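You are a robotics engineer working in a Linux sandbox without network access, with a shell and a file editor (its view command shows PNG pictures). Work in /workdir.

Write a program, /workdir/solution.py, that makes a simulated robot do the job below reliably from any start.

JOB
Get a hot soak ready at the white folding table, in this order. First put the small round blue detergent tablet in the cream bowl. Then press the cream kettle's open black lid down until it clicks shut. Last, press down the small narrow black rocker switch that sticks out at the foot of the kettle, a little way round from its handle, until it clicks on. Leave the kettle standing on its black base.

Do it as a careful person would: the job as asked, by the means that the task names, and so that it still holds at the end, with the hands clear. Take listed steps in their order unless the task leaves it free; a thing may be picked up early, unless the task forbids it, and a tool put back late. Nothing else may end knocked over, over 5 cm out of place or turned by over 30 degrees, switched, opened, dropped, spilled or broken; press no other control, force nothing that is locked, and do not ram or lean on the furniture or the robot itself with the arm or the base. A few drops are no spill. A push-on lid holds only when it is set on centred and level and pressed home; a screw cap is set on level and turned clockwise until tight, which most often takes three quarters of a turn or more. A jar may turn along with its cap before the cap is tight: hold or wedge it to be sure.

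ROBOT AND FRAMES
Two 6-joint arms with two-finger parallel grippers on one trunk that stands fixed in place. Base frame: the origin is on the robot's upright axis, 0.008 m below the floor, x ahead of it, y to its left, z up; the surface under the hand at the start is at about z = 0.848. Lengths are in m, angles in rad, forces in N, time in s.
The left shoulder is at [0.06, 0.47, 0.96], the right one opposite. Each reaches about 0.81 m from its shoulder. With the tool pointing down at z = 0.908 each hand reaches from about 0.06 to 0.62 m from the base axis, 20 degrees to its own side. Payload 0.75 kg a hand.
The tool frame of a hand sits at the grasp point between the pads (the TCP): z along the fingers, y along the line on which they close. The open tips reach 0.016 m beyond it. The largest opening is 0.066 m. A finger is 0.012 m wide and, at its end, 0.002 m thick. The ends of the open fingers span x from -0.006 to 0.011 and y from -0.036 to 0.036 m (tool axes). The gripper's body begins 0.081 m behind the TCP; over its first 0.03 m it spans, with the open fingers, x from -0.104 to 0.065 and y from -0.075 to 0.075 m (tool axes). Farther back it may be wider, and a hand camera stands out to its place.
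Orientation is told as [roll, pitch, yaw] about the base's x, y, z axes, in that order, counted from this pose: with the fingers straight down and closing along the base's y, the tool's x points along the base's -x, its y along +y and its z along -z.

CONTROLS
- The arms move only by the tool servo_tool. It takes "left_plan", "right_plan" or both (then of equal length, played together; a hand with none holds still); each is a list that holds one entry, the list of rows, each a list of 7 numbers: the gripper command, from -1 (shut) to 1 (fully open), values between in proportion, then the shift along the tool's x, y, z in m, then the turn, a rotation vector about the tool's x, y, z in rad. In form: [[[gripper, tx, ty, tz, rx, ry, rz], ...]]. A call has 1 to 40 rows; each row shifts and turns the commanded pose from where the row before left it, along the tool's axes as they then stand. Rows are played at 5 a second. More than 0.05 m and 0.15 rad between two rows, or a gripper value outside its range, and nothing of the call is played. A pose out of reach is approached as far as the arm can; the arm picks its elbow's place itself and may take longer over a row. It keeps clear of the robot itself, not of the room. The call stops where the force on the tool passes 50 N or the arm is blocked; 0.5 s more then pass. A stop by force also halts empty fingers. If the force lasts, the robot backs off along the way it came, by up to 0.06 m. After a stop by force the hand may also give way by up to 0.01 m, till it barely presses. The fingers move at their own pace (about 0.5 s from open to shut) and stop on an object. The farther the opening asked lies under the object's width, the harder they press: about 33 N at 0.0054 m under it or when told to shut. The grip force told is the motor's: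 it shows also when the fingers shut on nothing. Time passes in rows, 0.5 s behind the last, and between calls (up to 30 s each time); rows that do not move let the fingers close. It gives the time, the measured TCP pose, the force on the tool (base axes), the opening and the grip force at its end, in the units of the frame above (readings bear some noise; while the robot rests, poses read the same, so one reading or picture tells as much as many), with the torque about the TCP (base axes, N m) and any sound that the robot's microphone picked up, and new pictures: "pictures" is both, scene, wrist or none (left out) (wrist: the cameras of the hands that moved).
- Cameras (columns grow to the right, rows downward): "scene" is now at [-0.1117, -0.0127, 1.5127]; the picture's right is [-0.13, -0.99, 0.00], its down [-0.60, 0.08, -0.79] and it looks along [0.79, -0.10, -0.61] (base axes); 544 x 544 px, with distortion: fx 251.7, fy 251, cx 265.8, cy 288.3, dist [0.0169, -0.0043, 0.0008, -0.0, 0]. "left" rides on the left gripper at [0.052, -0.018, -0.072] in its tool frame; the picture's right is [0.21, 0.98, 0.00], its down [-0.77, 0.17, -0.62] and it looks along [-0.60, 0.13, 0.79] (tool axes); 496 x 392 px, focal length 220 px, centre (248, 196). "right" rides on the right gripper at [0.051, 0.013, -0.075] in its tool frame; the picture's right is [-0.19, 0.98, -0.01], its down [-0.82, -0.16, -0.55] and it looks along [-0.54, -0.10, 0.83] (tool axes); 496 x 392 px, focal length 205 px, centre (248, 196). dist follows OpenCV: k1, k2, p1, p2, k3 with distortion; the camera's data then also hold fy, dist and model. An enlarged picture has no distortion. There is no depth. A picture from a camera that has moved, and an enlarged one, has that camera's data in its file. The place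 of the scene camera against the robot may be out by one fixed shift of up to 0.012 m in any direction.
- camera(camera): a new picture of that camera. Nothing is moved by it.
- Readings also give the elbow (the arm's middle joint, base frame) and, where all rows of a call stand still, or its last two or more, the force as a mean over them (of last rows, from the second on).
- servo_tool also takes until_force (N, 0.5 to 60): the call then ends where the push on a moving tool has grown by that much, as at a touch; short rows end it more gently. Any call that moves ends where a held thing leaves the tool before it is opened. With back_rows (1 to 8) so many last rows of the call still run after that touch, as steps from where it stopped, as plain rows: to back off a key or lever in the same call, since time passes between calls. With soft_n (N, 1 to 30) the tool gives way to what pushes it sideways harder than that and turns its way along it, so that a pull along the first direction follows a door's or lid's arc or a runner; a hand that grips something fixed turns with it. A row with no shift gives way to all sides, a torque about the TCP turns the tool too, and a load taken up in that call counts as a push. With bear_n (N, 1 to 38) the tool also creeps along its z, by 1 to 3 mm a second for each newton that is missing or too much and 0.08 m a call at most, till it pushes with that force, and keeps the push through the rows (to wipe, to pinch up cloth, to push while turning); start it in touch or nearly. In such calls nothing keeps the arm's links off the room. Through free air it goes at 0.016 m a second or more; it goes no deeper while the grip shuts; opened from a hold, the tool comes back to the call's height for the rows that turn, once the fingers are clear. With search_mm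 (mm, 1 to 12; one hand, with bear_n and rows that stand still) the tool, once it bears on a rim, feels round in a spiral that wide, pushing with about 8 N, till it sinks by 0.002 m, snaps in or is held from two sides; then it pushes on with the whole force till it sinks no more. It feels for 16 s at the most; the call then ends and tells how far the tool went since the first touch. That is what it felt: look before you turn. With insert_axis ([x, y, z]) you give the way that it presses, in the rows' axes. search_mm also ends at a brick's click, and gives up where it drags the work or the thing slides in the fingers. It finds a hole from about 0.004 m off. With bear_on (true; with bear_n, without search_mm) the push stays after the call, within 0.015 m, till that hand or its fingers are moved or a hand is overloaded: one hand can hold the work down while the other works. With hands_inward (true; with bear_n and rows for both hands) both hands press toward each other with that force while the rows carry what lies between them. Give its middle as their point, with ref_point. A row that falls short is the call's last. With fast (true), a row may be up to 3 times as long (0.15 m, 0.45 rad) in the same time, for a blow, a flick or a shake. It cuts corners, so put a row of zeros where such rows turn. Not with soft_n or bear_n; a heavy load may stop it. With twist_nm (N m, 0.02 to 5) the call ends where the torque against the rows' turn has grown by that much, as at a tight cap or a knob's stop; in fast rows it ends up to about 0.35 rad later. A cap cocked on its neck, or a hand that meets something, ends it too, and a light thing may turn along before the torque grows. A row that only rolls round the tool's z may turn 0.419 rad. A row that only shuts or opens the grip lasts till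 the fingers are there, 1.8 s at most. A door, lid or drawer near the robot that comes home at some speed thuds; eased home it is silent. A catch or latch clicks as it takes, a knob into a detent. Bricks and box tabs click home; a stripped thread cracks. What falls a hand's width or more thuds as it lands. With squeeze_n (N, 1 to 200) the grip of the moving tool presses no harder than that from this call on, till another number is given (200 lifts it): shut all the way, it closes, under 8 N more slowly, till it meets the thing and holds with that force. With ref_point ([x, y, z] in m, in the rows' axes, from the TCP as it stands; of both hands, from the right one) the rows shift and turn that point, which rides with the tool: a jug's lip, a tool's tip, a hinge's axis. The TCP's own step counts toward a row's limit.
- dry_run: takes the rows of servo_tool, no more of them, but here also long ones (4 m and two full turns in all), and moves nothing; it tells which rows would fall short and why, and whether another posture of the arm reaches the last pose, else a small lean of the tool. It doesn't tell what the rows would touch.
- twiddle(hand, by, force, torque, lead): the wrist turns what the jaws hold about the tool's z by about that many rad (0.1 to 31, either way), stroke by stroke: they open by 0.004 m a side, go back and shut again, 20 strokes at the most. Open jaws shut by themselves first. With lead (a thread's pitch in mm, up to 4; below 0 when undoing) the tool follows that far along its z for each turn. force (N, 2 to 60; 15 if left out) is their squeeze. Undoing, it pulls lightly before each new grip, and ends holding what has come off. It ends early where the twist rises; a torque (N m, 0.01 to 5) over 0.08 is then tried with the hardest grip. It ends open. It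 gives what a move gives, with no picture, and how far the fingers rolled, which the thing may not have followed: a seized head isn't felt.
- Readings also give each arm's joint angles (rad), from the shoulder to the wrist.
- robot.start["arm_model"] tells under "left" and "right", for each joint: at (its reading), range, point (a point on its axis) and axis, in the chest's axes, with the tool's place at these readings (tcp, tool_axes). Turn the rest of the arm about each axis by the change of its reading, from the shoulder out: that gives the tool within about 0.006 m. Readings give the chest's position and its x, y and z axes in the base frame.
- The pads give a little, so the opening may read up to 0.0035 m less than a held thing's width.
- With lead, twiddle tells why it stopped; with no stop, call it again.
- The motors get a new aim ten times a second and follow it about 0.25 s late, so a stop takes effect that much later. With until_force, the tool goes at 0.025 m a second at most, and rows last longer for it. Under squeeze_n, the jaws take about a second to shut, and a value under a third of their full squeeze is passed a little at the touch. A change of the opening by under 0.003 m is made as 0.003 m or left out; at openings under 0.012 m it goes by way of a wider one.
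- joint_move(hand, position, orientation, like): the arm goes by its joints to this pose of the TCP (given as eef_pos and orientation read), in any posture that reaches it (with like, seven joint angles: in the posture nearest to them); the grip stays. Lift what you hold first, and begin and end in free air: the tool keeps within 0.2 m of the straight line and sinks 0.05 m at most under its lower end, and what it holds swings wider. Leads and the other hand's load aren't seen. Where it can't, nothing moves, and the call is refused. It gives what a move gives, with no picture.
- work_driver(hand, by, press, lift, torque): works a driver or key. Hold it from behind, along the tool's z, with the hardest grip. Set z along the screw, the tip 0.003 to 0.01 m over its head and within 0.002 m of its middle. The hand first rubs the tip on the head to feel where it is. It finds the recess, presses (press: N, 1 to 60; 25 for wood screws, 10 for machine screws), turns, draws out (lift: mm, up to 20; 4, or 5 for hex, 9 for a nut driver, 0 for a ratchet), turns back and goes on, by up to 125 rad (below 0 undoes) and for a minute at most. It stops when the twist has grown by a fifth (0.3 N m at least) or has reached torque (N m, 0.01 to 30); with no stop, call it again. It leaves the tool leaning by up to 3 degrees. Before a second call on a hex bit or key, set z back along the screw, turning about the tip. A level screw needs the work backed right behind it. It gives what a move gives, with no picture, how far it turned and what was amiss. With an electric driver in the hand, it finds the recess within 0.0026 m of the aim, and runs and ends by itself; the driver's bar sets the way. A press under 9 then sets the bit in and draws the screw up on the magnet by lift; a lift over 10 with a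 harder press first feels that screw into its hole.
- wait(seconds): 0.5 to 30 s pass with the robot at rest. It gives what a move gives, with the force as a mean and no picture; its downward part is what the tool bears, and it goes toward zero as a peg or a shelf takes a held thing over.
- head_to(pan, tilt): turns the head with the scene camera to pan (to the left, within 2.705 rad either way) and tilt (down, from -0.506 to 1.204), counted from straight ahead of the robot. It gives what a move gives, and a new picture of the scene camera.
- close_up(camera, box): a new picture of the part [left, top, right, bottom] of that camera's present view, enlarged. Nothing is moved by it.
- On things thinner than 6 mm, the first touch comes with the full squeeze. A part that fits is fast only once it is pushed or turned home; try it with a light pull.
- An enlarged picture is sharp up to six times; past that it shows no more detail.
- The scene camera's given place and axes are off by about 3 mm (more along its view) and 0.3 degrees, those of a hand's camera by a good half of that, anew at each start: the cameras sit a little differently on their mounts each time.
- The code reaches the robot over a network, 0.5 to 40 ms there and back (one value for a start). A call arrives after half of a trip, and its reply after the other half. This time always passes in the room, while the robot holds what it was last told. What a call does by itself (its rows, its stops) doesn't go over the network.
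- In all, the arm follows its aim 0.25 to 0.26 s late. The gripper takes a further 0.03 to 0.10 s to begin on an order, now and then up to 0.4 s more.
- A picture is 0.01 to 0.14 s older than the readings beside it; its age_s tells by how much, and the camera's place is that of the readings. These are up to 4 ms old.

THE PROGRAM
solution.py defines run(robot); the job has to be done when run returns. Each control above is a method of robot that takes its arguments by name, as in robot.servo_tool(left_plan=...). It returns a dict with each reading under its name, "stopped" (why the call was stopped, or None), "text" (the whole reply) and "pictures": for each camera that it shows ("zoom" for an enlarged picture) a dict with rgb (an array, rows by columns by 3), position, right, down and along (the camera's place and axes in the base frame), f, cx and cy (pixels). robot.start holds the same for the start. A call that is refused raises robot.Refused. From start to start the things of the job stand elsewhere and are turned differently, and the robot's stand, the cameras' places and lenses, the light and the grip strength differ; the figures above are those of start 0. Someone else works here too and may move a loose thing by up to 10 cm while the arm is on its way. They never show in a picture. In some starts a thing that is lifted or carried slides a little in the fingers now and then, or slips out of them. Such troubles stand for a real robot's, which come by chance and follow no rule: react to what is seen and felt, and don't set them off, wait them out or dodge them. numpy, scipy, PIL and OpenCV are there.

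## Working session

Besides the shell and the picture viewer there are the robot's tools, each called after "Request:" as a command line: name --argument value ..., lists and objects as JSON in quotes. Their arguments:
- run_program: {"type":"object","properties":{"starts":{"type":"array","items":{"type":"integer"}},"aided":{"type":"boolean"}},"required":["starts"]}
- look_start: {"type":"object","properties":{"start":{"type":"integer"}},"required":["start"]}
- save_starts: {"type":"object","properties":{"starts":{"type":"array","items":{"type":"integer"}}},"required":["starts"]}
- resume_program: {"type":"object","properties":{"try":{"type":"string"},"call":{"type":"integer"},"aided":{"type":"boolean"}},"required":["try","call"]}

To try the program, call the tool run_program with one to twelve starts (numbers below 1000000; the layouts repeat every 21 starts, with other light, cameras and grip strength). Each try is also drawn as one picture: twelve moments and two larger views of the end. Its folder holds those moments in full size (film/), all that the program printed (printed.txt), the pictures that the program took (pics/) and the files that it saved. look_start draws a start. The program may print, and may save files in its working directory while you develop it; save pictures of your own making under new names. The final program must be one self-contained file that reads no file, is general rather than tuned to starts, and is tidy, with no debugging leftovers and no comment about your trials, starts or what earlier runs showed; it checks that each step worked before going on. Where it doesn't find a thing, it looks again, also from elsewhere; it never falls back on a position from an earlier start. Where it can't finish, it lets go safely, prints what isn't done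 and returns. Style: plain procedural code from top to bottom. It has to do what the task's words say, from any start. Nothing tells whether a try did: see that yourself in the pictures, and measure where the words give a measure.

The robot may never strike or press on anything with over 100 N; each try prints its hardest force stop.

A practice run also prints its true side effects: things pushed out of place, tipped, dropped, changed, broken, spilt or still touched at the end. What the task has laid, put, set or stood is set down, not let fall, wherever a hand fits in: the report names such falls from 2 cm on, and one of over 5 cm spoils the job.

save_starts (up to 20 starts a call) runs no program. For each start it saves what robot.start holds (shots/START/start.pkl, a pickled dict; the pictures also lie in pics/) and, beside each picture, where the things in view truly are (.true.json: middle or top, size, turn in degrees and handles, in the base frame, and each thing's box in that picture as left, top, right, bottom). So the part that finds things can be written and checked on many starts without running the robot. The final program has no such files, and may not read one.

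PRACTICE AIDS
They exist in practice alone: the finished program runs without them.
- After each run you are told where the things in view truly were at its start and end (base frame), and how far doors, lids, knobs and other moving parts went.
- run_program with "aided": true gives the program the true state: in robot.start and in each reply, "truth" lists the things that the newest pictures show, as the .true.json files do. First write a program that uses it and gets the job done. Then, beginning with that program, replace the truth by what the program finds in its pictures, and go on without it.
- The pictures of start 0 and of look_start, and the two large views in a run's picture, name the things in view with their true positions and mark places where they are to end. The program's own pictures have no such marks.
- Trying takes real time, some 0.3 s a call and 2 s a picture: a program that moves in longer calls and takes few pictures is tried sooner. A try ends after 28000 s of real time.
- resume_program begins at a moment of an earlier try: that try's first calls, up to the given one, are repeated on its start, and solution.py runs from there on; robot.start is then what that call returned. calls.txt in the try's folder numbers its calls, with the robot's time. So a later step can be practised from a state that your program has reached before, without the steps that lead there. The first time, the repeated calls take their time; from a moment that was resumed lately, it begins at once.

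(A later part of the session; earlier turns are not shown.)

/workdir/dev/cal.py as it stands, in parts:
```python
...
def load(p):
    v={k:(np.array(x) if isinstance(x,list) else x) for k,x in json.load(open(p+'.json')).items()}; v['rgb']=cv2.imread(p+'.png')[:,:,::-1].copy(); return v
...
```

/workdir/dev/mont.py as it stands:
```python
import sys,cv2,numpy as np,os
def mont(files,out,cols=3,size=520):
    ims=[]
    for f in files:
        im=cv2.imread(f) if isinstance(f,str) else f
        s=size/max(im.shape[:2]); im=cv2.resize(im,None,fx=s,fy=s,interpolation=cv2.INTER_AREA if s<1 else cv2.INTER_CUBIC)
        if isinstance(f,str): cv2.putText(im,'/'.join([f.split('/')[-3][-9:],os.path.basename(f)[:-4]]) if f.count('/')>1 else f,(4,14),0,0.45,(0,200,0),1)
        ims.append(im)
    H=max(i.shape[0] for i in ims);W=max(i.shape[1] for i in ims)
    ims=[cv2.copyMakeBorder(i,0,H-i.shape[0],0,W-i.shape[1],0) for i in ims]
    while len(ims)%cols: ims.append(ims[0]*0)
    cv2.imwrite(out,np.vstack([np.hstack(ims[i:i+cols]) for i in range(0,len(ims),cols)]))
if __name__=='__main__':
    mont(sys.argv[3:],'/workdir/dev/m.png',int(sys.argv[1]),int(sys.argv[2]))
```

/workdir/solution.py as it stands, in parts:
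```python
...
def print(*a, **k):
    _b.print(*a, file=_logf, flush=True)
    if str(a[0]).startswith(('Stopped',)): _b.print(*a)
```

View /workdir/runs/008_start3/film.png

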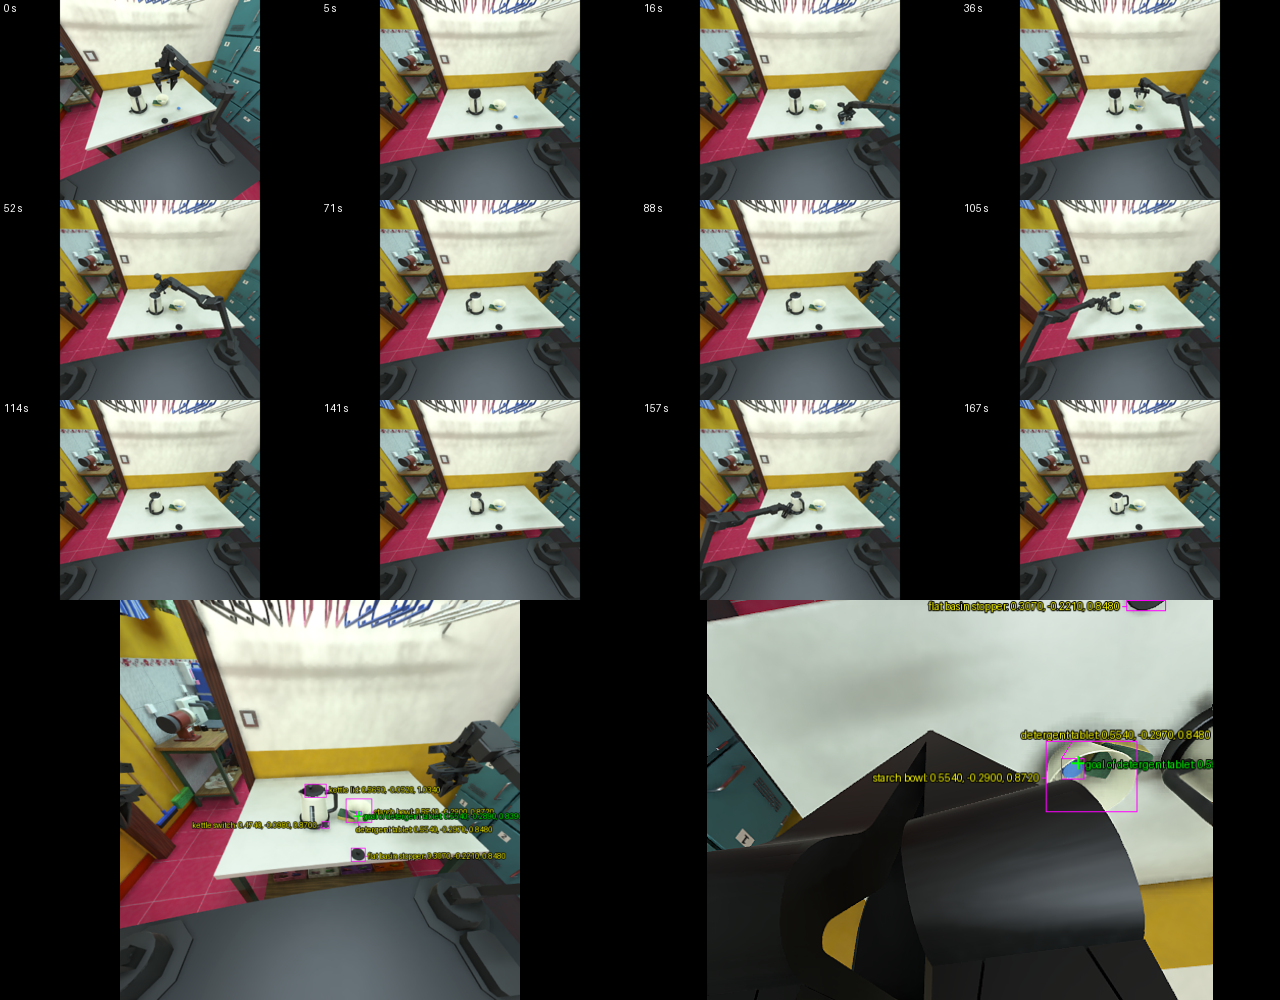

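```bash
cd /workdir && for s in 1 2 3 4; do echo == $s; sed -n '/Done: put/,/Done: shut/p' runs/008_start$s/log.txt | cut -c1-200 | sed 's/press_down<press_lid<shut_li/pd/; s/edge None//' | head -40; done
```

```text
== 1
Done: put the tablet in the bowl
35 find_kettle black: [0.5564 0.0553 0.844  0.0266 0.9921 1.0008] turn [0. 0. 0.] match 0.87 lid 1.4  ERR sw [ 8. -1.  2.] hinge [6. 2. 3.]
   36  33.8 l travel<press_lid<shut_lid<ru [0.3825 0.0938 1.1565] err [-3.  3. -4.] lean 36 fz -10.2 w 0.0659 [81.8, -0.0]
37 sight black: [0.5492 0.046  0.8426 0.0273 0.9921 1.0008] turn [-0.1  1.4  1.6] match 0.78 lid 1.4  ERR sw [  1. -10.   0.] hinge [-1. -8.  2.]
   38  37.3 l set_opening<press_lid<shut_l [0.3828 0.0907 1.1571] err [-3.  0. -4.] lean 36 fz -3.4 w 0.0 [81.8, -0.0]
   39  42.9 l press_lid<shut_lid<run<run<< [0.5381 0.0789 1.1122] err [-1. -0. -3.] lean 36 fz -9.4 w 0.0 [2.9, 0.0]
40 sight black: [0.5458 0.0527 0.8436 0.0245 0.9921 1.0008] turn [1.3 6.1 4.1] match 0.95 lid 1.4  ERR sw [-3. -4.  1.] hinge [-5. -1.  3.]
   41  44.0 l move<press_lid<shut_lid<run< [0.5507 0.085  1.1005] err [ 0. -2. -1.] lean 36 fz 8.7 w 0.0 [2.9, 0.0]
   42  44.7 l pd [0.5516 0.0843 1.0874] err [  2.  -3. -11.] lean 35 fz 13.1 w 0.0 [2.8, 0.0]
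   43  45.5 l pd [0.5514 0.0845 1.0872] err [ 3. -4. -8.] lean 36 fz 16.6 w 0.0 [2.6, -0.0]
   44  46.4 l pd [0.5506 0.0855 1.087 ] err [ 3. -4. -5.] lean 37 fz 14.4 w 0.0 [2.6, -0.0]
   45  47.2 l pd [0.5505 0.0856 1.0868] err [ 3. -4. -2.] lean 37 fz 17.7 w 0.0 [2.5, 0.0]
   46  47.9 l pd [0.5503 0.0857 1.0867] err [ 3. -4.  2.] lean 37 fz 18.6 w 0.0 [2.5, -0.0]
   47  48.7 l pd [0.5502 0.086  1.0866] err [ 3. -3.  6.] lean 38 fz 19.1 w 0.0 [2.4, 0.0]
   48  49.4 l pd [0.5499 0.0861 1.0862] err [ 2. -3. 11.] lean 38 fz 21.5 w 0.0 [2.3, -0.0]
   49  50.2 l pd [0.5499 0.0862 1.0861] err [ 2. -3. 16.] lean 39 fz 21.7 w 0.0 [2.2, 0.0]
   50  50.9 l pd [0.5498 0.0864 1.0859] err [ 2. -3. 21.] lean 39 fz 23.8 w 0.0 [2.1, 0.0]
   51  51.7 l pd [0.5496 0.0866 1.086 ] err [ 2. -3. 27.] lean 40 fz 25.5 w 0.0 [2.0, 0.0]
   52  52.4 l pd [0.5494 0.0869 1.0858] err [ 2. -2. 34.] lean 41 fz 28.5 w 0.0 [1.9, 0.0]
   53  53.2 l pd [0.5494 0.0871 1.0833] err [ 2. -2. 39.] lean 41 fz 30.6 w 0.0 [-0.0, 0.0] HEARD:click
   54  55.7 l move<press_lid<shut_lid<run< [0.4223 0.0806 1.1012] err [  4.  -5. -14.] lean 35 fz 6.5 w 0.0 [-0.0, 0.0]
   55  57.0 l move<press_lid<shut_lid<run< [0.4161 0.0875 1.163 ] err [ 1. -0. -6.] lean 36 fz -12.9 w 0.0 [-0.0, -0.0]
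55 press_lid -> True
   56  60.4 l travel<rest<shut_lid<run<run [0.3049 0.4674 1.1599] err [ 5. -3. -0.] lean 0 fz 9.6 w 0.0 [-0.0, -0.0]
58 find_kettle black: [0.562  0.0617 0.844  0.3527 0.9985 0.9989] turn [0. 0. 0.] match 0.70 lid 0.0  ERR sw [ 8. -1.  2.] hinge [5. 1. 4.]
Done: shut the kettle's lid
== 2
Done: put the tablet in the bowl
38 find_kettle black: [ 0.567  -0.0377  0.8455 -0.0482  1.0288  0.9996] turn [0. 0. 0.] match 0.88 lid 1.4  ERR sw [10. -6.  3.] hinge [ 8. -4.  5.]
   39  34.8 r travel<press_lid<shut_lid<ru [ 0.3898 -0.0607  1.1667] err [-1. -3. -5.] lean 44 fz -8.5 w 0.066 [81.7, 0.0]
40 sight black: [ 0.5644 -0.0276  0.8389 -0.0486  1.0288  0.9996] turn [-4.5  0.7  0.3] match 0.77 lid 1.4  ERR sw [ 7.  4. -4.] hinge [ 6.  6. -2.]
   41  38.8 r set_opening<press_lid<shut_l [ 0.3909 -0.0574  1.1689] err [ 0.  0. -3.] lean 45 fz 4.0 w 0.0 [81.7, 0.0]
   42  44.5 r press_lid<shut_lid<run<run<< [ 0.5505 -0.0634  1.1162] err [-2. -0. -4.] lean 44 fz -9.7 w 0.0 [2.8, 0.0]
43 sight black: [ 0.5583 -0.0314  0.843  -0.0465  1.0288  0.9996] turn [-3.   5.4 -3.1] match 0.92 lid 1.4  ERR sw [ 1. -0.  0.] hinge [-0.  3.  2.]
   44  45.5 r move<press_lid<shut_lid<run< [ 0.5599 -0.0667  1.1116] err [-1.  1.  3.] lean 45 fz 7.9 w 0.0 [2.8, 0.0]
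   45  46.2 r pd [ 0.5602 -0.0664  1.1064] err [-1.  2.  1.] lean 45 fz 7.0 w 0.0 [2.8, 0.0]
   46  46.9 r pd [ 0.5606 -0.066   1.0963] err [-0.  3. -6.] lean 44 fz 8.7 w 0.0 [2.8, 0.0]
   47  47.6 r pd [ 0.5608 -0.066   1.0958] err [ 0.  3. -4.] lean 45 fz 15.6 w 0.0 [2.6, 0.0]
   48  48.3 r pd [ 0.5609 -0.0662  1.0955] err [ 1.  4. -1.] lean 45 fz 16.4 w 0.0 [2.5, 0.0]
   49  49.0 r pd [ 0.5607 -0.0664  1.0954] err [1. 4. 3.] lean 46 fz 15.7 w 0.0 [2.5, 0.0]
   50  49.7 r pd [ 0.5605 -0.0666  1.0953] err [1. 4. 6.] lean 46 fz 17.4 w 0.0 [2.4, 0.0]
   51  50.4 r pd [ 0.5604 -0.0667  1.0952] err [ 0.  4. 11.] lean 47 fz 18.9 w 0.0 [2.4, 0.0]
   52  51.1 r pd [ 0.5602 -0.0669  1.0949] err [ 0.  3. 15.] lean 47 fz 21.4 w 0.0 [2.3, 0.0]
   53  51.8 r pd [ 0.5602 -0.067   1.0948] err [ 0.  3. 20.] lean 48 fz 21.1 w 0.0 [2.3, 0.0]
   54  52.5 r pd [ 0.56   -0.0671  1.0947] err [ 0.  3. 26.] lean 48 fz 23.1 w 0.0 [2.2, 0.0]
   55  53.2 r pd [ 0.5599 -0.0673  1.0945] err [-0.  3. 32.] lean 49 fz 24.8 w 0.0 [2.2, 0.0]
   56  53.9 r pd [ 0.5598 -0.0672  1.0943] err [-0.  3. 38.] lean 50 fz 27.7 w 0.0 [2.1, 0.0]
   57  54.6 r pd [ 0.5638 -0.0723  1.0935] err [ 4. -2. 45.] lean 50 fz 30.6 w 0.0 [1.9, 0.0]
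   58  55.4 r pd [ 0.5658 -0.0725  1.0933] err [ 6. -2. 53.] lean 51 fz 35.6 w 0.0 [1.7, 0.0]
   59  56.1 r pd [ 0.5675 -0.0735  1.0904] err [ 8. -3. 59.] lean 52 fz 37.0 w 0.0 [-0.0, 0.0] HEARD:click
   60  58.8 r move<press_lid<shut_lid<run< [ 0.4235 -0.057   1.0952] err [  5.   1. -10.] lean 45 fz 6.7 w 0.0 [-0.0, 0.0]
   61  60.3 r move<press_lid<shut_lid<run< [ 0.4196 -0.0616  1.1692] err [-1.  1. -4.] lean 45 fz -10.9 w 0.0 [-0.0, 0.0]
61 press_lid -> True
   62  64.1 r travel<rest<shut_lid<run<run [ 0.3055 -0.467   1.1567] err [ 6.  3. -3.] lean 0 fz 8.5 w 0.0 [-0.0, 0.0]
64 find_kettle black: [ 0.5714 -0.0419  0.8455 -0.4418  1.0302  1.0059] turn [0. 0. 0.] match 0.72 lid 0.0  ERR sw [ 8. -7.  3.] hinge [ 7. -3.  6.]
Done: shut the kettle's lid
== 3
Done: put the tablet in the bowl
46 find_kettle black: [ 0.5644 -0.0304  0.8417 -0.0445  0.9085  1.0055] turn [0. 0. 0.] match 0.89 lid 1.4  ERR sw [ 1. -2.  7.] hinge [0. 3. 7.]
   47  42.8 r travel<press_lid<shut_lid<ru [ 0.4067 -0.0653  1.1318] err [-3. -4. -2.] lean 39 fz -6.9 w 0.0659 [81.8, -0.0]
48 sight black: [ 0.569  -0.0368  0.83   -0.0468  0.9085  1.0055] turn [-2.9 -0.1  3.6] match 0.61 lid 1.4  ERR sw [ 6. -9. -5.] hinge [ 5. -3. -5.]
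   49  45.9 r set_opening<press_lid<shut_l [ 0.4071 -0.063   1.133 ] err [-2. -2. -1.] lean 40 fz -5.3 w 0.0 [81.8, -0.0]
   50  51.6 r press_lid<shut_lid<run<run<< [ 0.5567 -0.0693  1.0811] err [-2. -1. -1.] lean 40 fz -8.6 w 0.0 [3.1, -0.0]
51 sight black: [ 0.5682 -0.0414  0.8372 -0.0453  0.9085  1.0055] turn [-3.3  2.5 -2.1] match 0.90 lid 1.4  ERR sw [  5. -13.   3.] hinge [ 3. -8.  2.]
   52  52.6 r move<press_lid<shut_lid<run< [ 0.5697 -0.0736  1.0722] err [-1. -1. -1.] lean 39 fz -8.1 w 0.0 [3.1, -0.0]
   53  53.3 r pd [ 0.5712 -0.0723  1.0728] err [ 0. -0.  3.] lean 40 fz 7.4 w 0.0 [3.1, -0.0]
   54  54.0 r pd [ 0.5715 -0.0722  1.0672] err [0. 0. 1.] lean 40 fz 7.2 w 0.0 [3.1, -0.0]
   55  54.8 r pd [ 0.5718 -0.0716  1.0601] err [ 2.  1. -3.] lean 40 fz 13.6 w 0.0 [2.8, -0.0]
   56  55.5 r pd [ 0.5716 -0.0718  1.06  ] err [ 2.  2. -0.] lean 41 fz 13.9 w 0.0 [2.8, -0.0]
   57  56.2 r pd [ 0.5711 -0.0729  1.0599] err [3. 2. 3.] lean 41 fz 14.2 w 0.0 [2.7, -0.0]
   58  56.9 r pd [ 0.5708 -0.0734  1.0598] err [3. 1. 6.] lean 41 fz 14.7 w 0.0 [2.7, -0.0]
   59  57.6 r pd [ 0.5708 -0.0734  1.0596] err [ 3.  1. 10.] lean 41 fz 16.9 w 0.0 [2.6, -0.0]
   60  58.3 r pd [ 0.5707 -0.0734  1.0594] err [ 3.  1. 14.] lean 42 fz 16.4 w 0.0 [2.6, -0.0]
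   61  59.0 r pd [ 0.5705 -0.0737  1.0593] err [ 2.  1. 19.] lean 43 fz 19.9 w 0.0 [2.5, -0.0]
   62  59.8 r pd [ 0.5704 -0.0738  1.0592] err [ 2.  1. 24.] lean 43 fz 21.0 w 0.0 [2.4, -0.0]
   63  60.5 r pd [ 0.5703 -0.0739  1.059 ] err [ 2.  1. 30.] lean 44 fz 22.3 w 0.0 [2.3, -0.0]
   64  61.2 r pd [ 0.5702 -0.0741  1.0586] err [ 2.  0. 36.] lean 44 fz 24.2 w 0.0 [2.2, -0.0]
   65  61.9 r pd [ 0.5702 -0.0741  1.0582] err [ 2.  0. 42.] lean 45 fz 27.2 w 0.0 [2.0, -0.0]
   66  62.6 r pd [ 0.5707 -0.0738  1.056 ] err [ 3.  1. 47.] lean 45 fz 30.3 w 0.0 [-0.0, -0.0] HEARD:click
   67  65.1 r move<press_lid<shut_lid<run< [ 0.4526 -0.066   1.0633] err [  4.   3. -14.] lean 39 fz 4.1 w 0.0 [-0.0, -0.0]
   68  66.7 r move<press_lid<shut_lid<run< [ 0.4504 -0.0703  1.1213] err [  3.   1. -16.] lean 39 fz -9.1 w 0.0 [-0.0, -0.0]
68 press_lid -> True
   69  70.5 r travel<rest<shut_lid<run<run [ 0.3039 -0.4716  1.1576] err [ 4. -2. -2.] lean 1 fz 7.2 w 0.0 [-0.0, -0.0]
71 find_kettle black: [ 0.5689 -0.0363  0.8417 -0.9275  0.9126  0.9918] turn [0. 0. 0.] match 0.73 lid 0.0  ERR sw [ 3. -4.  7.] hinge [4. 2. 5.]
Done: shut the kettle's lid
== 4
Done: put the tablet in the bowl
49 find_kettle black: [0.5646 0.0379 0.8512 0.0088 1.0017 1.0071] turn [0. 0. 0.] match 0.87 lid 1.4  ERR sw [ 2. -5.  7.] hinge [-1. -1.  9.]
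   50  46.1 l travel<press_lid<shut_lid<ru [0.3911 0.078  1.167 ] err [-3.  5. -5.] lean 43 fz -10.5 w 0.0659 [81.8, 0.0]
51 sight black: [0.5527 0.0359 0.8366 0.0089 1.0017 1.0071] turn [-0.8  3.4  0.9] match 0.69 lid 1.4  ERR sw [-10.  -7.  -8.] hinge [-12.  -3.  -5.]
   52  49.5 l set_opening<press_lid<shut_l [0.3909 0.0747 1.1684] err [-3.  2. -3.] lean 43 fz -11.5 w 0.0 [81.8, 0.0]
   53  55.0 l press_lid<shut_lid<run<run<< [0.5401 0.0694 1.1079] err [-2. -1. -5.] lean 43 fz -6.8 w 0.0 [2.9, 0.0]
54 sight black: [0.5527 0.0408 0.8511 0.0085 1.0017 1.0071] turn [5.4 4.2 0.5] match 0.51 lid 1.4  ERR sw [-10.  -2.   6.] hinge [-12.   2.   9.]
   55  56.1 l move<press_lid<shut_lid<run< [0.5557 0.076  1.1081] err [-1. -1. -5.] lean 43 fz -14.3 w 0.0 [2.9, 0.0]
   56  56.8 l pd [0.5559 0.0758 1.108 ] err [-1. -1. -2.] lean 44 fz 0.5 w 0.0 [2.9, 0.0]
   57  57.5 l pd [0.5566 0.0751 1.1046] err [ 0. -2. -2.] lean 44 fz 9.0 w 0.0 [2.9, 0.0]
   58  58.2 l pd [0.5571 0.0749 1.0978] err [ 2. -2. -6.] lean 43 fz 9.2 w 0.0 [2.9, 0.0]
   59  58.9 l pd [0.557  0.0751 1.0898] err [  2.  -2. -11.] lean 43 fz 9.9 w 0.0 [2.9, 0.0]
   60  59.6 l pd [0.5568 0.0751 1.088 ] err [  3.  -3. -10.] lean 43 fz 14.1 w 0.0 [2.7, 0.0]
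   61  60.3 l pd [0.5567 0.0752 1.0879] err [ 4. -3. -6.] lean 44 fz 14.3 w 0.0 [2.7, 0.0]
   62  61.0 l pd [0.5566 0.0754 1.0879] err [ 4. -3. -3.] lean 44 fz 15.1 w 0.0 [2.7, 0.0]
   63  61.8 l pd [0.5565 0.0754 1.0877] err [ 4. -3.  1.] lean 45 fz 16.0 w 0.0 [2.6, 0.0]
   64  62.5 l pd [0.5564 0.0756 1.0877] err [ 4. -3.  5.] lean 45 fz 18.0 w 0.0 [2.6, 0.0]
   65  63.2 l pd [0.5563 0.0757 1.0876] err [ 4. -3.  9.] lean 45 fz 18.7 w 0.0 [2.6, 0.0]
   66  63.9 l pd [0.5561 0.0758 1.0875] err [ 3. -2. 14.] lean 46 fz 19.5 w 0.0 [2.5, 0.0]
   67  64.6 l pd [0.5559 0.0761 1.0874] err [ 3. -2. 19.] lean 47 fz 22.0 w 0.0 [2.5, 0.0]
   68  65.3 l pd [0.5557 0.0764 1.0873] err [ 3. -2. 25.] lean 47 fz 23.5 w 0.0 [2.4, 0.0]
   69  66.0 l pd [0.5557 0.0765 1.0872] err [ 3. -2. 32.] lean 48 fz 26.3 w 0.0 [2.4, 0.0]
   70  66.7 l pd [0.5556 0.0767 1.0869] err [ 3. -2. 39.] lean 49 fz 29.2 w 0.0 [2.3, 0.0]
   71  67.4 l pd [0.5557 0.0768 1.0866] err [ 3. -1. 46.] lean 50 fz 32.3 w 0.0 [2.1, 0.0]
   72  68.1 l pd [0.5557 0.077  1.0862] err [ 3. -1. 55.] lean 50 fz 37.1 w 0.0 [2.0, 0.0]
   73  68.8 l pd [0.5563 0.0772 1.0861] err [ 4. -1. 64.] lean 51 fz 38.5 w 0.0 [2.0, 0.0]
   74  69.9 l pd [0.5624 0.0804 1.0841] err [10.  2. 72.] lean 53 fz 2.6 w 0.0 [-0.0, 0.0] HEARD:click STOPPED:stopped in row 1 (left hand): the force on the tool passed its 
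   75  72.7 l move<press_lid<shut_lid<run< [0.4265 0.0723 1.1501] err [  2.  -2. -16.] lean 43 fz -8.3 w 0.0 [-0.0, 0.0]
   76  73.6 l move<press_lid<shut_lid<run< [0.4238 0.075  1.1668] err [  1.  -2. -15.] lean 43 fz -10.8 w 0.0 [-0.0, 0.0]
76 press_lid -> True
   77  76.9 l travel<rest<shut_lid<run<run [0.3027 0.4701 1.1596] err [ 3.  0. -0.] lean 1 fz 9.6 w 0.0 [-0.0, 0.0]
79 find_kettle black: [0.5645 0.038  0.8512 0.0093 1.0021 1.0082] turn [0. 0. 0.] match 0.88 lid 0.0  ERR sw [ 2. -4.  7.] hinge [-1. -1.  9.]
Done: shut the kettle's lid
```

```bash
cd /workdir && for s in 5; do echo == $s; sed -n '/Done: put/,$p' runs/008_start$s/log.txt | cut -c1-200 | sed 's/press_down<press_lid<shut_li/pd/; s/press_down<press_switch<swit/pd/; s/edge None//' | head -75; done
```

```text
== 5
Done: put the tablet in the bowl
36 find_kettle black: [ 0.5551  0.0153  0.8331 -0.0219  0.9491  1.0031] turn [0. 0. 0.] match 0.89 lid 1.4  ERR sw [10.  4.  3.] hinge [8. 8. 6.]
   37  34.9 l travel<press_lid<shut_lid<ru [0.3903 0.0493 1.1318] err [-1.  4. -5.] lean 41 fz -7.4 w 0.066 [81.8, -0.0]
38 sight black: [ 0.5546  0.0064  0.8213 -0.0206  0.9491  1.0031] turn [ 2.3 -1.9 -1.6] match 0.72 lid 1.4  ERR sw [ 9. -5. -9.] hinge [ 8. -1. -6.]
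   39  37.7 l set_opening<press_lid<shut_l [0.3919 0.0456 1.1344] err [ 0. -0. -2.] lean 42 fz -3.7 w 0.0 [81.8, -0.0]
   40  43.4 l press_lid<shut_lid<run<run<< [0.5427 0.0392 1.0786] err [-3. -1. -4.] lean 41 fz -5.8 w 0.0 [3.1, 0.0]
41 sight black: [ 0.5517  0.0106  0.8266 -0.0227  0.9491  1.0031] turn [5.1 1.6 3. ] match 0.83 lid 1.4  ERR sw [ 6. -0. -3.] hinge [ 4.  3. -1.]
   42  44.5 l move<press_lid<shut_lid<run< [0.5549 0.0438 1.07  ] err [-3. -1. -5.] lean 41 fz -7.3 w 0.0 [3.1, 0.0]
   43  45.2 l pd [0.5562 0.0427 1.0701] err [-2. -2. -1.] lean 42 fz 1.6 w 0.0 [3.1, 0.0]
   44  45.9 l pd [0.5574 0.0427 1.0653] err [-0. -2. -3.] lean 42 fz 7.5 w 0.0 [3.1, 0.0]
   45  46.6 l pd [0.5578 0.0423 1.0625] err [ 1. -3. -3.] lean 42 fz 14.3 w 0.0 [2.7, -0.0]
   46  47.3 l pd [0.5577 0.0425 1.0624] err [ 2. -3.  0.] lean 43 fz 14.7 w 0.0 [2.7, -0.0]
   47  48.0 l pd [0.5577 0.0426 1.0624] err [ 2. -3.  4.] lean 43 fz 15.7 w 0.0 [2.6, -0.0]
   48  48.8 l pd [0.5576 0.0428 1.0622] err [ 2. -3.  8.] lean 43 fz 16.8 w 0.0 [2.6, -0.0]
   49  49.5 l pd [0.5576 0.043  1.0622] err [ 2. -3. 12.] lean 44 fz 17.4 w 0.0 [2.5, -0.0]
   50  50.2 l pd [0.5575 0.0432 1.0621] err [ 2. -2. 16.] lean 44 fz 19.9 w 0.0 [2.5, -0.0]
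   51  50.9 l pd [0.5575 0.0434 1.0619] err [ 2. -2. 21.] lean 45 fz 21.0 w 0.0 [2.4, -0.0]
   52  51.6 l pd [0.5576 0.0437 1.0616] err [ 2. -2. 27.] lean 45 fz 21.8 w 0.0 [2.3, -0.0]
   53  52.3 l pd [0.5576 0.0439 1.0614] err [ 2. -2. 33.] lean 46 fz 24.4 w 0.0 [2.3, -0.0]
   54  53.0 l pd [0.5577 0.0441 1.0611] err [ 2. -2. 39.] lean 47 fz 26.6 w 0.0 [2.1, -0.0]
   55  53.7 l pd [0.5578 0.0443 1.0609] err [ 2. -1. 46.] lean 47 fz 30.2 w 0.0 [1.9, -0.0]
   56  54.4 l pd [0.5583 0.044  1.0581] err [ 3. -2. 51.] lean 48 fz 33.2 w 0.0 [-0.0, -0.0] HEARD:click
   57  56.9 l move<press_lid<shut_lid<run< [0.4349 0.0472 1.0583] err [  6.  -1. -15.] lean 41 fz 3.1 w 0.0 [-0.0, 0.0]
   58  58.5 l move<press_lid<shut_lid<run< [0.4273 0.0454 1.1233] err [  2.  -2. -16.] lean 41 fz -7.6 w 0.0 [-0.0, -0.0]
58 press_lid -> True
   59  62.2 l travel<rest<shut_lid<run<run [0.3046 0.4673 1.158 ] err [ 5. -3. -2.] lean 0 fz 8.4 w 0.0 [-0.0, -0.0]
61 find_kettle black: [0.4639 0.0204 0.8331 0.6292 0.9542 0.9785] turn [0. 0. 0.] match 0.70 lid 0.0  ERR sw [13.  5.  2.] hinge [12.  8.  2.]
Done: shut the kettle's lid
   62  64.0 l set_opening<press_switch<swi [0.3039 0.4698 1.1574] err [ 4. -0. -3.] lean 0 fz 8.5 w 0.0 [-0.0, -0.0]
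   63  67.7 l travel<press_switch<switch_o [0.3386 0.0959 0.9646] err [-1.  6. -3.] lean 34 fz -0.2 w 0.0 [-0.0, -0.0]
64 sight black: [0.4515 0.0104 0.8132 0.6315 0.9542 0.9785] turn [ 0.1  3.9 -2.3] match 0.77 lid 0.0  ERR sw [  1.  -5. -18.] hinge [ -0.  -3. -18.]
   65  69.5 l move<press_switch<switch_on< [0.3502 0.063  0.8925] err [-0.  6. -2.] lean 34 fz 2.5 w 0.0 [-0.0, -0.0]
66 sight black: [0.4777 0.0069 0.809  0.6329 0.9542 0.9785] turn [-0.5 -3.2 -3.1] match 0.69 lid 0.0  ERR sw [ 27.  -9. -22.] hinge [ 26.  -6. -23.]
   67  70.6 l move<press_switch<switch_on< [0.3726 0.0561 0.8869] err [-3.  3. -2.] lean 35 fz 0.0 w 0.0 [-0.0, -0.0]
   68  71.3 l move<press_switch<switch_on< [0.3764 0.0584 0.8874] err [-3.  2. -2.] lean 34 fz 1.5 w 0.0 [-0.0, -0.0]
69 sight black: [0.4708 0.0091 0.8066 0.6343 0.9542 0.9785] turn [ 1.6 -0.3 -1.8] match 0.74 lid 0.0  ERR sw [ 20.  -7. -24.] hinge [ 19.  -4. -25.]
   70  72.2 l move<press_switch<switch_on< [0.3743 0.0604 0.8831] err [ 3.  1. -4.] lean 34 fz 3.7 w 0.0 [-0.0, 0.1]
   71  72.9 l move<press_switch<switch_on< [0.3713 0.0618 0.8829] err [ 6.  2. -6.] lean 34 fz 0.4 w 0.0 [-0.0, 0.1]
72 sight black: [0.4573 0.0135 0.8174 0.6364 0.9542 0.9785] turn [ 1.8  4.8 -2.7] match 0.87 lid 0.0  ERR sw [  9.  -3. -13.] hinge [  8.  -2. -14.]
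   73  73.9 l move<press_switch<switch_on< [0.3518 0.066  0.8859] err [  2.   2. -15.] lean 33 fz -5.9 w 0.0 [-0.0, -0.0]
   74  74.7 l move<press_switch<switch_on< [0.3498 0.0677 0.8914] err [ -3.   5. -20.] lean 32 fz -8.6 w 0.0 [-0.0, -0.0]
   75  75.4 l move<press_switch<switch_on< [0.3548 0.0647 0.8985] err [ -3.   4. -17.] lean 33 fz -6.9 w 0.0 [-0.0, -0.0]
   76  76.9 l move<press_switch<switch_on< [0.3409 0.084  0.9544] err [ -0.  -1. -14.] lean 33 fz -3.7 w 0.0 [-0.0, -0.0]
76 press_switch -> False
   77  80.6 l travel<rest<switch_on<run<ru [0.2994 0.4669 1.1568] err [-1. -3. -3.] lean 1 fz -8.7 w 0.0 [-0.0, -0.0]
79 find_kettle black: [0.4458 0.0295 0.8331 0.6647 0.9543 0.9779] turn [0. 0. 0.] match 0.68 lid 0.0  ERR sw [13.  6.  2.] hinge [11.  7.  2.]
81 lamp_lit -> False
   82  82.4 l set_opening<press_switch<swi [0.2995 0.4677 1.1576] err [-1. -2. -2.] lean 1 fz -9.3 w 0.0 [-0.0, -0.0]
   83  86.1 l travel<press_switch<switch_o [0.3186 0.1014 0.9646] err [-2.  5. -3.] lean 34 fz -1.4 w 0.0 [-0.0, -0.0]
84 sight black: [0.4352 0.0211 0.8121 0.6665 0.9543 0.9779] turn [ 1.1  3.3 -2. ] match 0.72 lid 0.0  ERR sw [  2.  -3. -19.] hinge [  1.  -2. -19.]
   85  88.0 l move<press_switch<switch_on< [0.3329 0.0703 0.891 ] err [-1.  6. -2.] lean 34 fz 2.6 w 0.0 [-0.0, -0.0]
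86 sight black: [0.4602 0.0161 0.8085 0.6678 0.9543 0.9779] turn [ 0.6 -3.3 -2.6] match 0.68 lid 0.0  ERR sw [ 27.  -8. -22.] hinge [ 26.  -7. -23.]
   87  89.0 l move<press_switch<switch_on< [0.355  0.0623 0.8872] err [-3.  3. -2.] lean 35 fz 0.7 w 0.0 [-0.0, -0.0]
   88  89.7 l move<press_switch<switch_on< [0.3577 0.0637 0.8867] err [-2.  2. -2.] lean 34 fz 1.8 w 0.0 [-0.0, -0.0]
89 sight black: [0.4528 0.0181 0.8068 0.6691 0.9543 0.9779] turn [ 1.8 -0.1 -1.7] match 0.69 lid 0.0  ERR sw [ 20.  -6. -24.] hinge [ 18.  -5. -25.]
   90  90.6 l move<press_switch<switch_on< [0.3557 0.0663 0.8831] err [ 4.  1. -4.] lean 35 fz 2.0 w 0.0 [-0.0, 0.1]
   91  91.3 l move<press_switch<switch_on< [0.3511 0.0676 0.8831] err [ 5.  2. -6.] lean 34 fz 1.2 w 0.0 [-0.0, 0.1]
92 sight black: [0.4495 0.0195 0.8071 0.6706 0.9543 0.9779] turn [ 2.6 -0.6 -2.1] match 0.74 lid 0.0  ERR sw [ 21.  -6. -24.] hinge [ 19.  -4. -25.]
   93  92.2 l move<press_switch<switch_on< [0.3508 0.0675 0.8828] err [10.  1.  7.] lean 36 fz 10.6 w 0.0 [-0.0, 0.2]
   94  92.9 l move<press_switch<switch_on< [0.35   0.0659 0.8824] err [14. -1. 19.] lean 38 fz 16.3 w 0.0 [-0.0, 0.4]
   95  93.6 l move<press_switch<switch_on< [0.348  0.0644 0.8806] err [16. -5. 29.] lean 39 fz 21.4 w 0.0 [-0.0, 0.4]
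   96  94.3 l move<press_switch<switch_on< [0.3459 0.0645 0.8773] err [16. -9. 36.] lean 40 fz 26.4 w 0.0 [-0.0, 0.5]
   97  95.0 l move<press_switch<switch_on< [0.3454 0.0641 0.8768] err [ 15. -13.  43.] lean 41 fz 33.5 w 0.0 [-0.0, 0.6]
   98  96.5 l move<press_switch<switch_on< [0.3151 0.1047 0.8872] err [  0.   0. -11.] lean 34 fz -5.8 w 0.0 [-0.0, -0.0]
   99  97.8 l move<press_switch<switch_on< [0.3252 0.0953 0.9326] err [ -4.   4. -20.] lean 32 fz -11.6 w 0.0 [0.0, -0.0]
99 press_switch -> False
  100  98.7 l move<lift<rest<switch_on<run [0.3263 0.0936 0.956 ] err [ -3.   2. -17.] lean 33 fz -9.8 w 0.0 [-0.0, -0.0]
  101 102.3 l travel<rest<switch_on<run<ru [0.2984 0.4681 1.1586] err [-2. -2. -1.] lean 0 fz -9.5 w 0.0 [-0.0, -0.0]
103 find_kettle black: [0.4038 0.0619 0.8331 0.62   0.9535 0.9961] turn [0. 0. 0.] match 0.70 lid 0.0  ERR sw [9. 7. 3.] hinge [6. 8. 5.]
105 lamp_lit -> False
  106 103.9 l set_opening<press_switch<swi [0.2983 0.4693 1.1593] err [-2. -1. -1.] lean 0 fz -10.4 w 0.0 [-0.0, -0.0]
  107 107.3 l travel<press_switch<switch_o [0.282  0.1352 0.9704] err [0. 2. 2.] lean 34 fz 3.7 w 0.0 [-0.0, -0.0]
108 sight black: [0.3993 0.0611 0.816  0.6195 0.9535 0.9961] turn [3.2 1.7 0. ] match 0.65 lid 0.0  ERR sw [  4.   6. -14.] hinge [  1.   7. -12.]
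  109 109.1 l move<press_switch<switch_on< [0.2973 0.1128 0.8948] err [-1. -0.  2.] lean 35 fz 6.4 w 0.0 [-0.0, -0.0]
110 sight black: [0.4065 0.0594 0.8189 0.6197 0.9535 0.9961] turn [ 3.2  1.4 -0.5] match 0.59 lid 0.0  ERR sw [ 11.   4. -11.] hinge [ 8.  5. -9.]
```

```bash
cd /workdir && for s in 2 4 6; do echo == $s; sed -n '/Done: shut/,$p' runs/008_start$s/log.txt | cut -c1-200 | sed 's/press_down<press_lid<shut_li/pd/; s/press_down<press_switch<swit/pd/; s/edge None//' | grep -v "rest\|set_open" | head -24; done; python dev/showfits.py 4 400 008_start3:74,76,91,117 2>&1 | tail -3; cat dev/showfits.py; python - <<'E'
import json,glob
for f in glob.glob('/workdir/shots/0/pics/*scene.true.json'):
    for a in json.load(open(f)): 
        if 'kettle' in str(a): print(a)
E
```

```text
== 2
Done: shut the kettle's lid
   66  72.5 l travel<press_switch<switch_o [0.5287 0.1118 0.9779] err [-2.  4. -6.] lean 34 fz -1.6 w 0.0 [-0.0, 0.0]
67 sight black: [ 0.5679 -0.0411  0.8489 -0.4425  1.0302  1.0059] turn [-2.3 -4.7  1.4] match 0.90 lid 0.0  ERR sw [ 4. -6.  6.] hinge [ 3. -2. 10.]
   68  73.9 l move<press_switch<switch_on< [0.5537 0.0835 0.9334] err [-1.  5. -4.] lean 34 fz -0.6 w 0.0 [-0.0, 0.0]
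69 sight black: [ 0.5641 -0.0397  0.8432 -0.4432  1.0302  1.0059] turn [ 0.4 -4.   1.4] match 0.96 lid 0.0  ERR sw [ 1. -5.  1.] hinge [-1. -0.  4.]
   70  74.8 l move<press_switch<switch_on< [0.5525 0.0817 0.9286] err [ 2.  3. -2.] lean 34 fz 5.4 w 0.0 [-0.0, 0.0]
   71  75.5 l move<press_switch<switch_on< [0.5491 0.0839 0.9185] err [ 2.  3. -9.] lean 34 fz 3.7 w 0.0 [-0.0, 0.0]
   72  76.3 l move<press_switch<switch_on< [0.5468 0.0847 0.9164] err [  0.   4. -19.] lean 33 fz -5.9 w 0.0 [-0.0, 0.0]
   73  77.0 l move<press_switch<switch_on< [0.5482 0.0833 0.9244] err [ -1.   3. -20.] lean 33 fz -5.6 w 0.0 [-0.0, 0.0]
74 sight black: [ 0.562  -0.0401  0.8437 -0.4442  1.0302  1.0059] turn [ 0.8 -3.   1.7] match 0.95 lid 0.0  ERR sw [-1. -5.  1.] hinge [-3. -1.  5.]
   75  77.8 l move<press_switch<switch_on< [0.5495 0.0824 0.9226] err [ 2.  2. -9.] lean 34 fz 2.4 w 0.0 [-0.0, 0.0]
   76  78.5 l move<press_switch<switch_on< [0.5467 0.0845 0.9111] err [ 1.  3. -9.] lean 34 fz 1.6 w 0.0 [-0.0, 0.0]
   77  79.2 l pd [0.5466 0.0847 0.9096] err [ 1.  3. -8.] lean 34 fz 3.1 w 0.0 [-0.0, 0.0]
   78  79.9 l pd [0.5477 0.0839 0.9103] err [ 2.  3. -4.] lean 34 fz 4.5 w 0.0 [-0.0, 0.0]
   79  80.6 l pd [0.5468 0.0831 0.9088] err [ 1.  2. -2.] lean 35 fz 5.2 w 0.0 [-0.0, 0.0]
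   80  81.3 l pd [0.5473 0.0825 0.9078] err [2. 2. 1.] lean 35 fz 5.3 w 0.0 [-0.0, 0.0]
   81  82.0 l pd [0.5471 0.0824 0.9044] err [2. 2. 2.] lean 35 fz 5.5 w 0.0 [-0.0, 0.0]
   82  82.7 l pd [0.5475 0.0822 0.8994] err [2. 1. 1.] lean 35 fz 5.5 w 0.0 [-0.0, 0.0]
   83  83.4 l pd [0.5479 0.0817 0.8973] err [2. 1. 3.] lean 35 fz 7.0 w 0.0 [-0.0, 0.1]
   84  84.1 l pd [0.5486 0.0812 0.8971] err [3. 0. 7.] lean 35 fz 8.4 w 0.0 [-0.0, 0.2]
   85  84.8 l pd [0.5497 0.0802 0.8964] err [ 4. -1. 10.] lean 36 fz 13.0 w 0.0 [-0.0, 0.5]
   86  85.5 l pd [0.5505 0.08   0.8965] err [ 5. -1. 15.] lean 37 fz 14.4 w 0.0 [-0.0, 0.5]
   87  86.2 l pd [0.5516 0.0793 0.896 ] err [ 6. -1. 20.] lean 37 fz 15.8 w 0.0 [-0.0, 0.8]
   88  86.9 l pd [0.5529 0.0783 0.8961] err [ 7. -2. 26.] lean 38 fz 17.8 w 0.0 [-0.0, 0.8]
== 4
Done: shut the kettle's lid
   81  81.9 l travel<press_switch<switch_o [0.4698 0.166  0.9924] err [-5.  4.  4.] lean 35 fz -2.1 w 0.0 [-0.0, 0.0]
82 sight black: [0.5683 0.0404 0.8442 0.0069 1.0021 1.0082] turn [0.3 0.9 2.5] match 0.96 lid 0.0  ERR sw [ 6. -2. -0.] hinge [3. 2. 2.]
   83  83.7 l move<press_switch<switch_on< [0.5066 0.1411 0.9252] err [-4. -0.  3.] lean 35 fz 0.3 w 0.0 [-0.0, 0.0]
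   84  84.4 l move<press_switch<switch_on< [0.5096 0.1434 0.9258] err [ 0. -3.  3.] lean 35 fz 4.5 w 0.0 [-0.0, 0.0]
   85  85.1 l move<press_switch<switch_on< [0.5058 0.1466 0.9184] err [ 1. -2. -4.] lean 34 fz 0.9 w 0.0 [-0.0, 0.0]
   86  85.8 l move<press_switch<switch_on< [0.5043 0.1475 0.9182] err [  0.   0. -12.] lean 34 fz -6.1 w 0.0 [-0.0, 0.0]
   87  86.5 l move<press_switch<switch_on< [0.5014 0.1477 0.9203] err [ -4.   2. -17.] lean 33 fz -9.5 w 0.0 [-0.0, 0.0]
88 sight black: [0.5663 0.0388 0.8442 0.0053 1.0021 1.0082] turn [0.5 1.4 2.6] match 0.94 lid 0.0  ERR sw [ 4. -3. -0.] hinge [1. 0. 2.]
   89  87.4 l move<press_switch<switch_on< [0.5029 0.1444 0.9233] err [-4.  3. -4.] lean 34 fz -3.0 w 0.0 [-0.0, 0.0]
   90  88.1 l move<press_switch<switch_on< [0.5073 0.1414 0.9252] err [ 0. -0. 10.] lean 36 fz 4.8 w 0.0 [-0.0, 0.0]
   91  89.0 l move<press_switch<switch_on< [0.5043 0.1434 0.9122] err [ 1. -1. 11.] lean 36 fz 6.5 w 0.0 [-0.0, 0.0]
   92  89.7 l pd [0.5042 0.1435 0.9092] err [ 1. -1. 11.] lean 36 fz 6.4 w 0.0 [-0.0, 0.0]
   93  90.4 l pd [0.5039 0.1437 0.9061] err [ 2. -1. 11.] lean 36 fz 6.2 w 0.0 [-0.0, 0.0]
   94  91.1 l pd [0.5046 0.1435 0.9024] err [ 3. -1. 11.] lean 36 fz 7.3 w 0.0 [-0.0, 0.0]
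   95  91.8 l pd [0.504  0.1439 0.9008] err [ 3. -1. 12.] lean 36 fz 7.8 w 0.0 [-0.0, 0.7]
   96  92.5 l pd [0.504  0.1439 0.9006] err [ 3. -1. 15.] lean 36 fz 10.3 w 0.0 [-0.0, 1.0]
   97  93.3 l pd [0.5035 0.1442 0.895 ] err [ 2. -1. 13.] lean 36 fz 5.8 w 0.0 [-0.0, 14.0] HEARD:click
   98  95.2 l move<press_switch<switch_on< [0.4789 0.1605 0.9591] err [  1.  -2. -10.] lean 34 fz -4.5 w 0.0 [-0.0, 14.0]
   99  96.1 l move<press_switch<switch_on< [0.4771 0.1624 0.9768] err [ -2.  -1. -15.] lean 33 fz -9.7 w 0.0 [-0.0, 14.0]
99 press_switch -> True
102 find_kettle black: [0.5648 0.038  0.8512 0.0088 1.0028 1.0069] turn [0. 0. 0.] match 0.82 lid 0.0  ERR sw [ 1. -3. 18.] hinge [-0. -1.  9.]
104 lamp_lit -> True
Done: switch the kettle on
== 6
Done: shut the kettle's lid
   56  66.1 l travel<press_switch<switch_o [0.4504 0.2091 0.9789] err [-2.  4. -0.] lean 34 fz -0.7 w 0.0 [-0.0, 0.0]
57 sight black: [0.5532 0.0891 0.8302 0.0999 1.0251 0.9914] turn [2.4 3.1 4. ] match 0.85 lid 0.0  ERR sw [  4.   2. -10.] hinge [ 1.  5. -8.]
   58  68.0 l move<press_switch<switch_on< [0.4783 0.1904 0.9112] err [-4.  4. -1.] lean 34 fz 0.1 w 0.0 [-0.0, 0.0]
59 sight black: [0.5503 0.085  0.8315 0.0968 1.0251 0.9914] turn [3.7 5.7 5. ] match 0.91 lid 0.0  ERR sw [ 1. -2. -9.] hinge [-2.  1. -7.]
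   60  68.8 l move<press_switch<switch_on< [0.48   0.1844 0.9023] err [-0.  2.  3.] lean 35 fz 4.7 w 0.0 [-0.0, 0.0]
   61  69.5 l move<press_switch<switch_on< [0.4785 0.1851 0.899 ] err [1. 1. 3.] lean 35 fz 5.3 w 0.0 [-0.0, 0.0]
   62  70.2 l pd [0.478  0.1855 0.8974] err [2. 1. 5.] lean 35 fz 8.6 w 0.0 [-0.0, 0.1]
   63  70.9 l pd [0.4783 0.1854 0.8971] err [3. 0. 8.] lean 35 fz 11.2 w 0.0 [-0.0, 0.3]
   64  71.8 l pd [0.479  0.1851 0.8971] err [ 3. -0. 11.] lean 36 fz 11.3 w 0.0 [-0.0, 0.2]
   65  72.5 l pd [0.4802 0.1845 0.8968] err [ 5. -1. 15.] lean 36 fz 14.4 w 0.0 [-0.0, 0.4]
   66  73.3 l pd [0.4815 0.1843 0.8968] err [ 6. -1. 19.] lean 37 fz 17.0 w 0.0 [-0.0, 0.5]
   67  74.0 l pd [0.4827 0.1837 0.8963] err [ 7. -2. 23.] lean 38 fz 20.1 w 0.0 [-0.0, 0.6]
   68  74.7 l pd [0.4836 0.1831 0.8961] err [ 8. -2. 27.] lean 38 fz 23.0 w 0.0 [-0.0, 0.7]
   69  75.4 l pd [0.4853 0.1822 0.8957] err [10. -3. 32.] lean 39 fz 25.9 w 0.0 [-0.0, 0.8]
   70  77.1 l move<press_switch<switch_on< [0.4437 0.2056 0.9268] err [  0.  -0. -10.] lean 34 fz -4.1 w 0.0 [-0.0, 0.0]
   71  78.2 l move<press_switch<switch_on< [0.4487 0.2047 0.962 ] err [ -4.   2. -17.] lean 33 fz -10.2 w 0.0 [-0.0, 0.0]
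71 press_switch -> False
74 find_kettle black: [0.5657 0.0945 0.8416 0.1726 1.021  0.9992] turn [0. 0. 0.] match 0.72 lid 0.0  ERR sw [14.  2.  1.] hinge [11.  6.  4.]
76 lamp_lit -> False
   78  86.2 l travel<press_switch<switch_o [0.4441 0.2068 0.9815] err [-4.  2.  2.] lean 34 fz 2.8 w 0.0 [-0.0, 0.0]
79 sight black: [0.5544 0.0969 0.8268 0.1679 1.021  0.9992] turn [3.1 4.5 5.9] match 0.72 lid 0.0  ERR sw [  3.   5. -13.] hinge [  0.   8. -11.]
   80  88.0 l move<press_switch<switch_on< [0.4731 0.1925 0.9044] err [-6.  2. -2.] lean 34 fz 1.7 w 0.0 [-0.0, 0.0]
81 sight black: [0.5547 0.0903 0.8301 0.1638 1.021  0.9992] turn [5.2 4.6 6.4] match 0.84 lid 0.0  ERR sw [  3.  -2. -10.] hinge [ 0.  2. -7.]
import sys,pickle; sys.path.insert(0,'/workdir/dev')
from main import *
from mont import mont
def draw(f,res=None,label=''):
    v=analysed(f['view']); r=res or f['result']; im=v['rgb'][:,:,::-1].copy()
    p,n=visible_edges(v,r['parts'],r['fit'])
    for u in model_pixels(v,p,r['fit']): cv2.circle(im,tuple(np.round(u*8).astype(int)),8,(0,0,255),-1,cv2.LINE_AA,3)
    if im.shape[0]>400: im=cv2.resize(im,(392,392),interpolation=cv2.INTER_AREA); im=cv2.copyMakeBorder(im,0,0,52,52,0)
    cv2.putText(im,f"{label} {v.get('n')} m{r['match']:.2f}",(5,20),0,.7,(0,255,0),2)
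    return im
if __name__=='__main__':
    ims=[]
    for a in sys.argv[3:]:
        d,_,ns=a.partition(':'); import glob; d=glob.glob(f'/workdir/runs/{d}*')[0]
        F=pickle.load(open(d+'/fits.pkl','rb')); by={}
        for f in F:
            n=f['view'].get('n')
            if (ns and str(n) in ns.split(',')) or (not ns and 'tcp' in f['view']):
                if n not in by or f['result']['match']>by[n]['result']['match'] or len(by[n]['thing']['parts'])==2 and f['thing']['colour']=='black': by[n]=f
        ims+=[draw(f,label=d[-8:]) for f in by.values()]
    mont(ims,'/workdir/dev/m.png',int(sys.argv[1]),int(sys.argv[2]))
```

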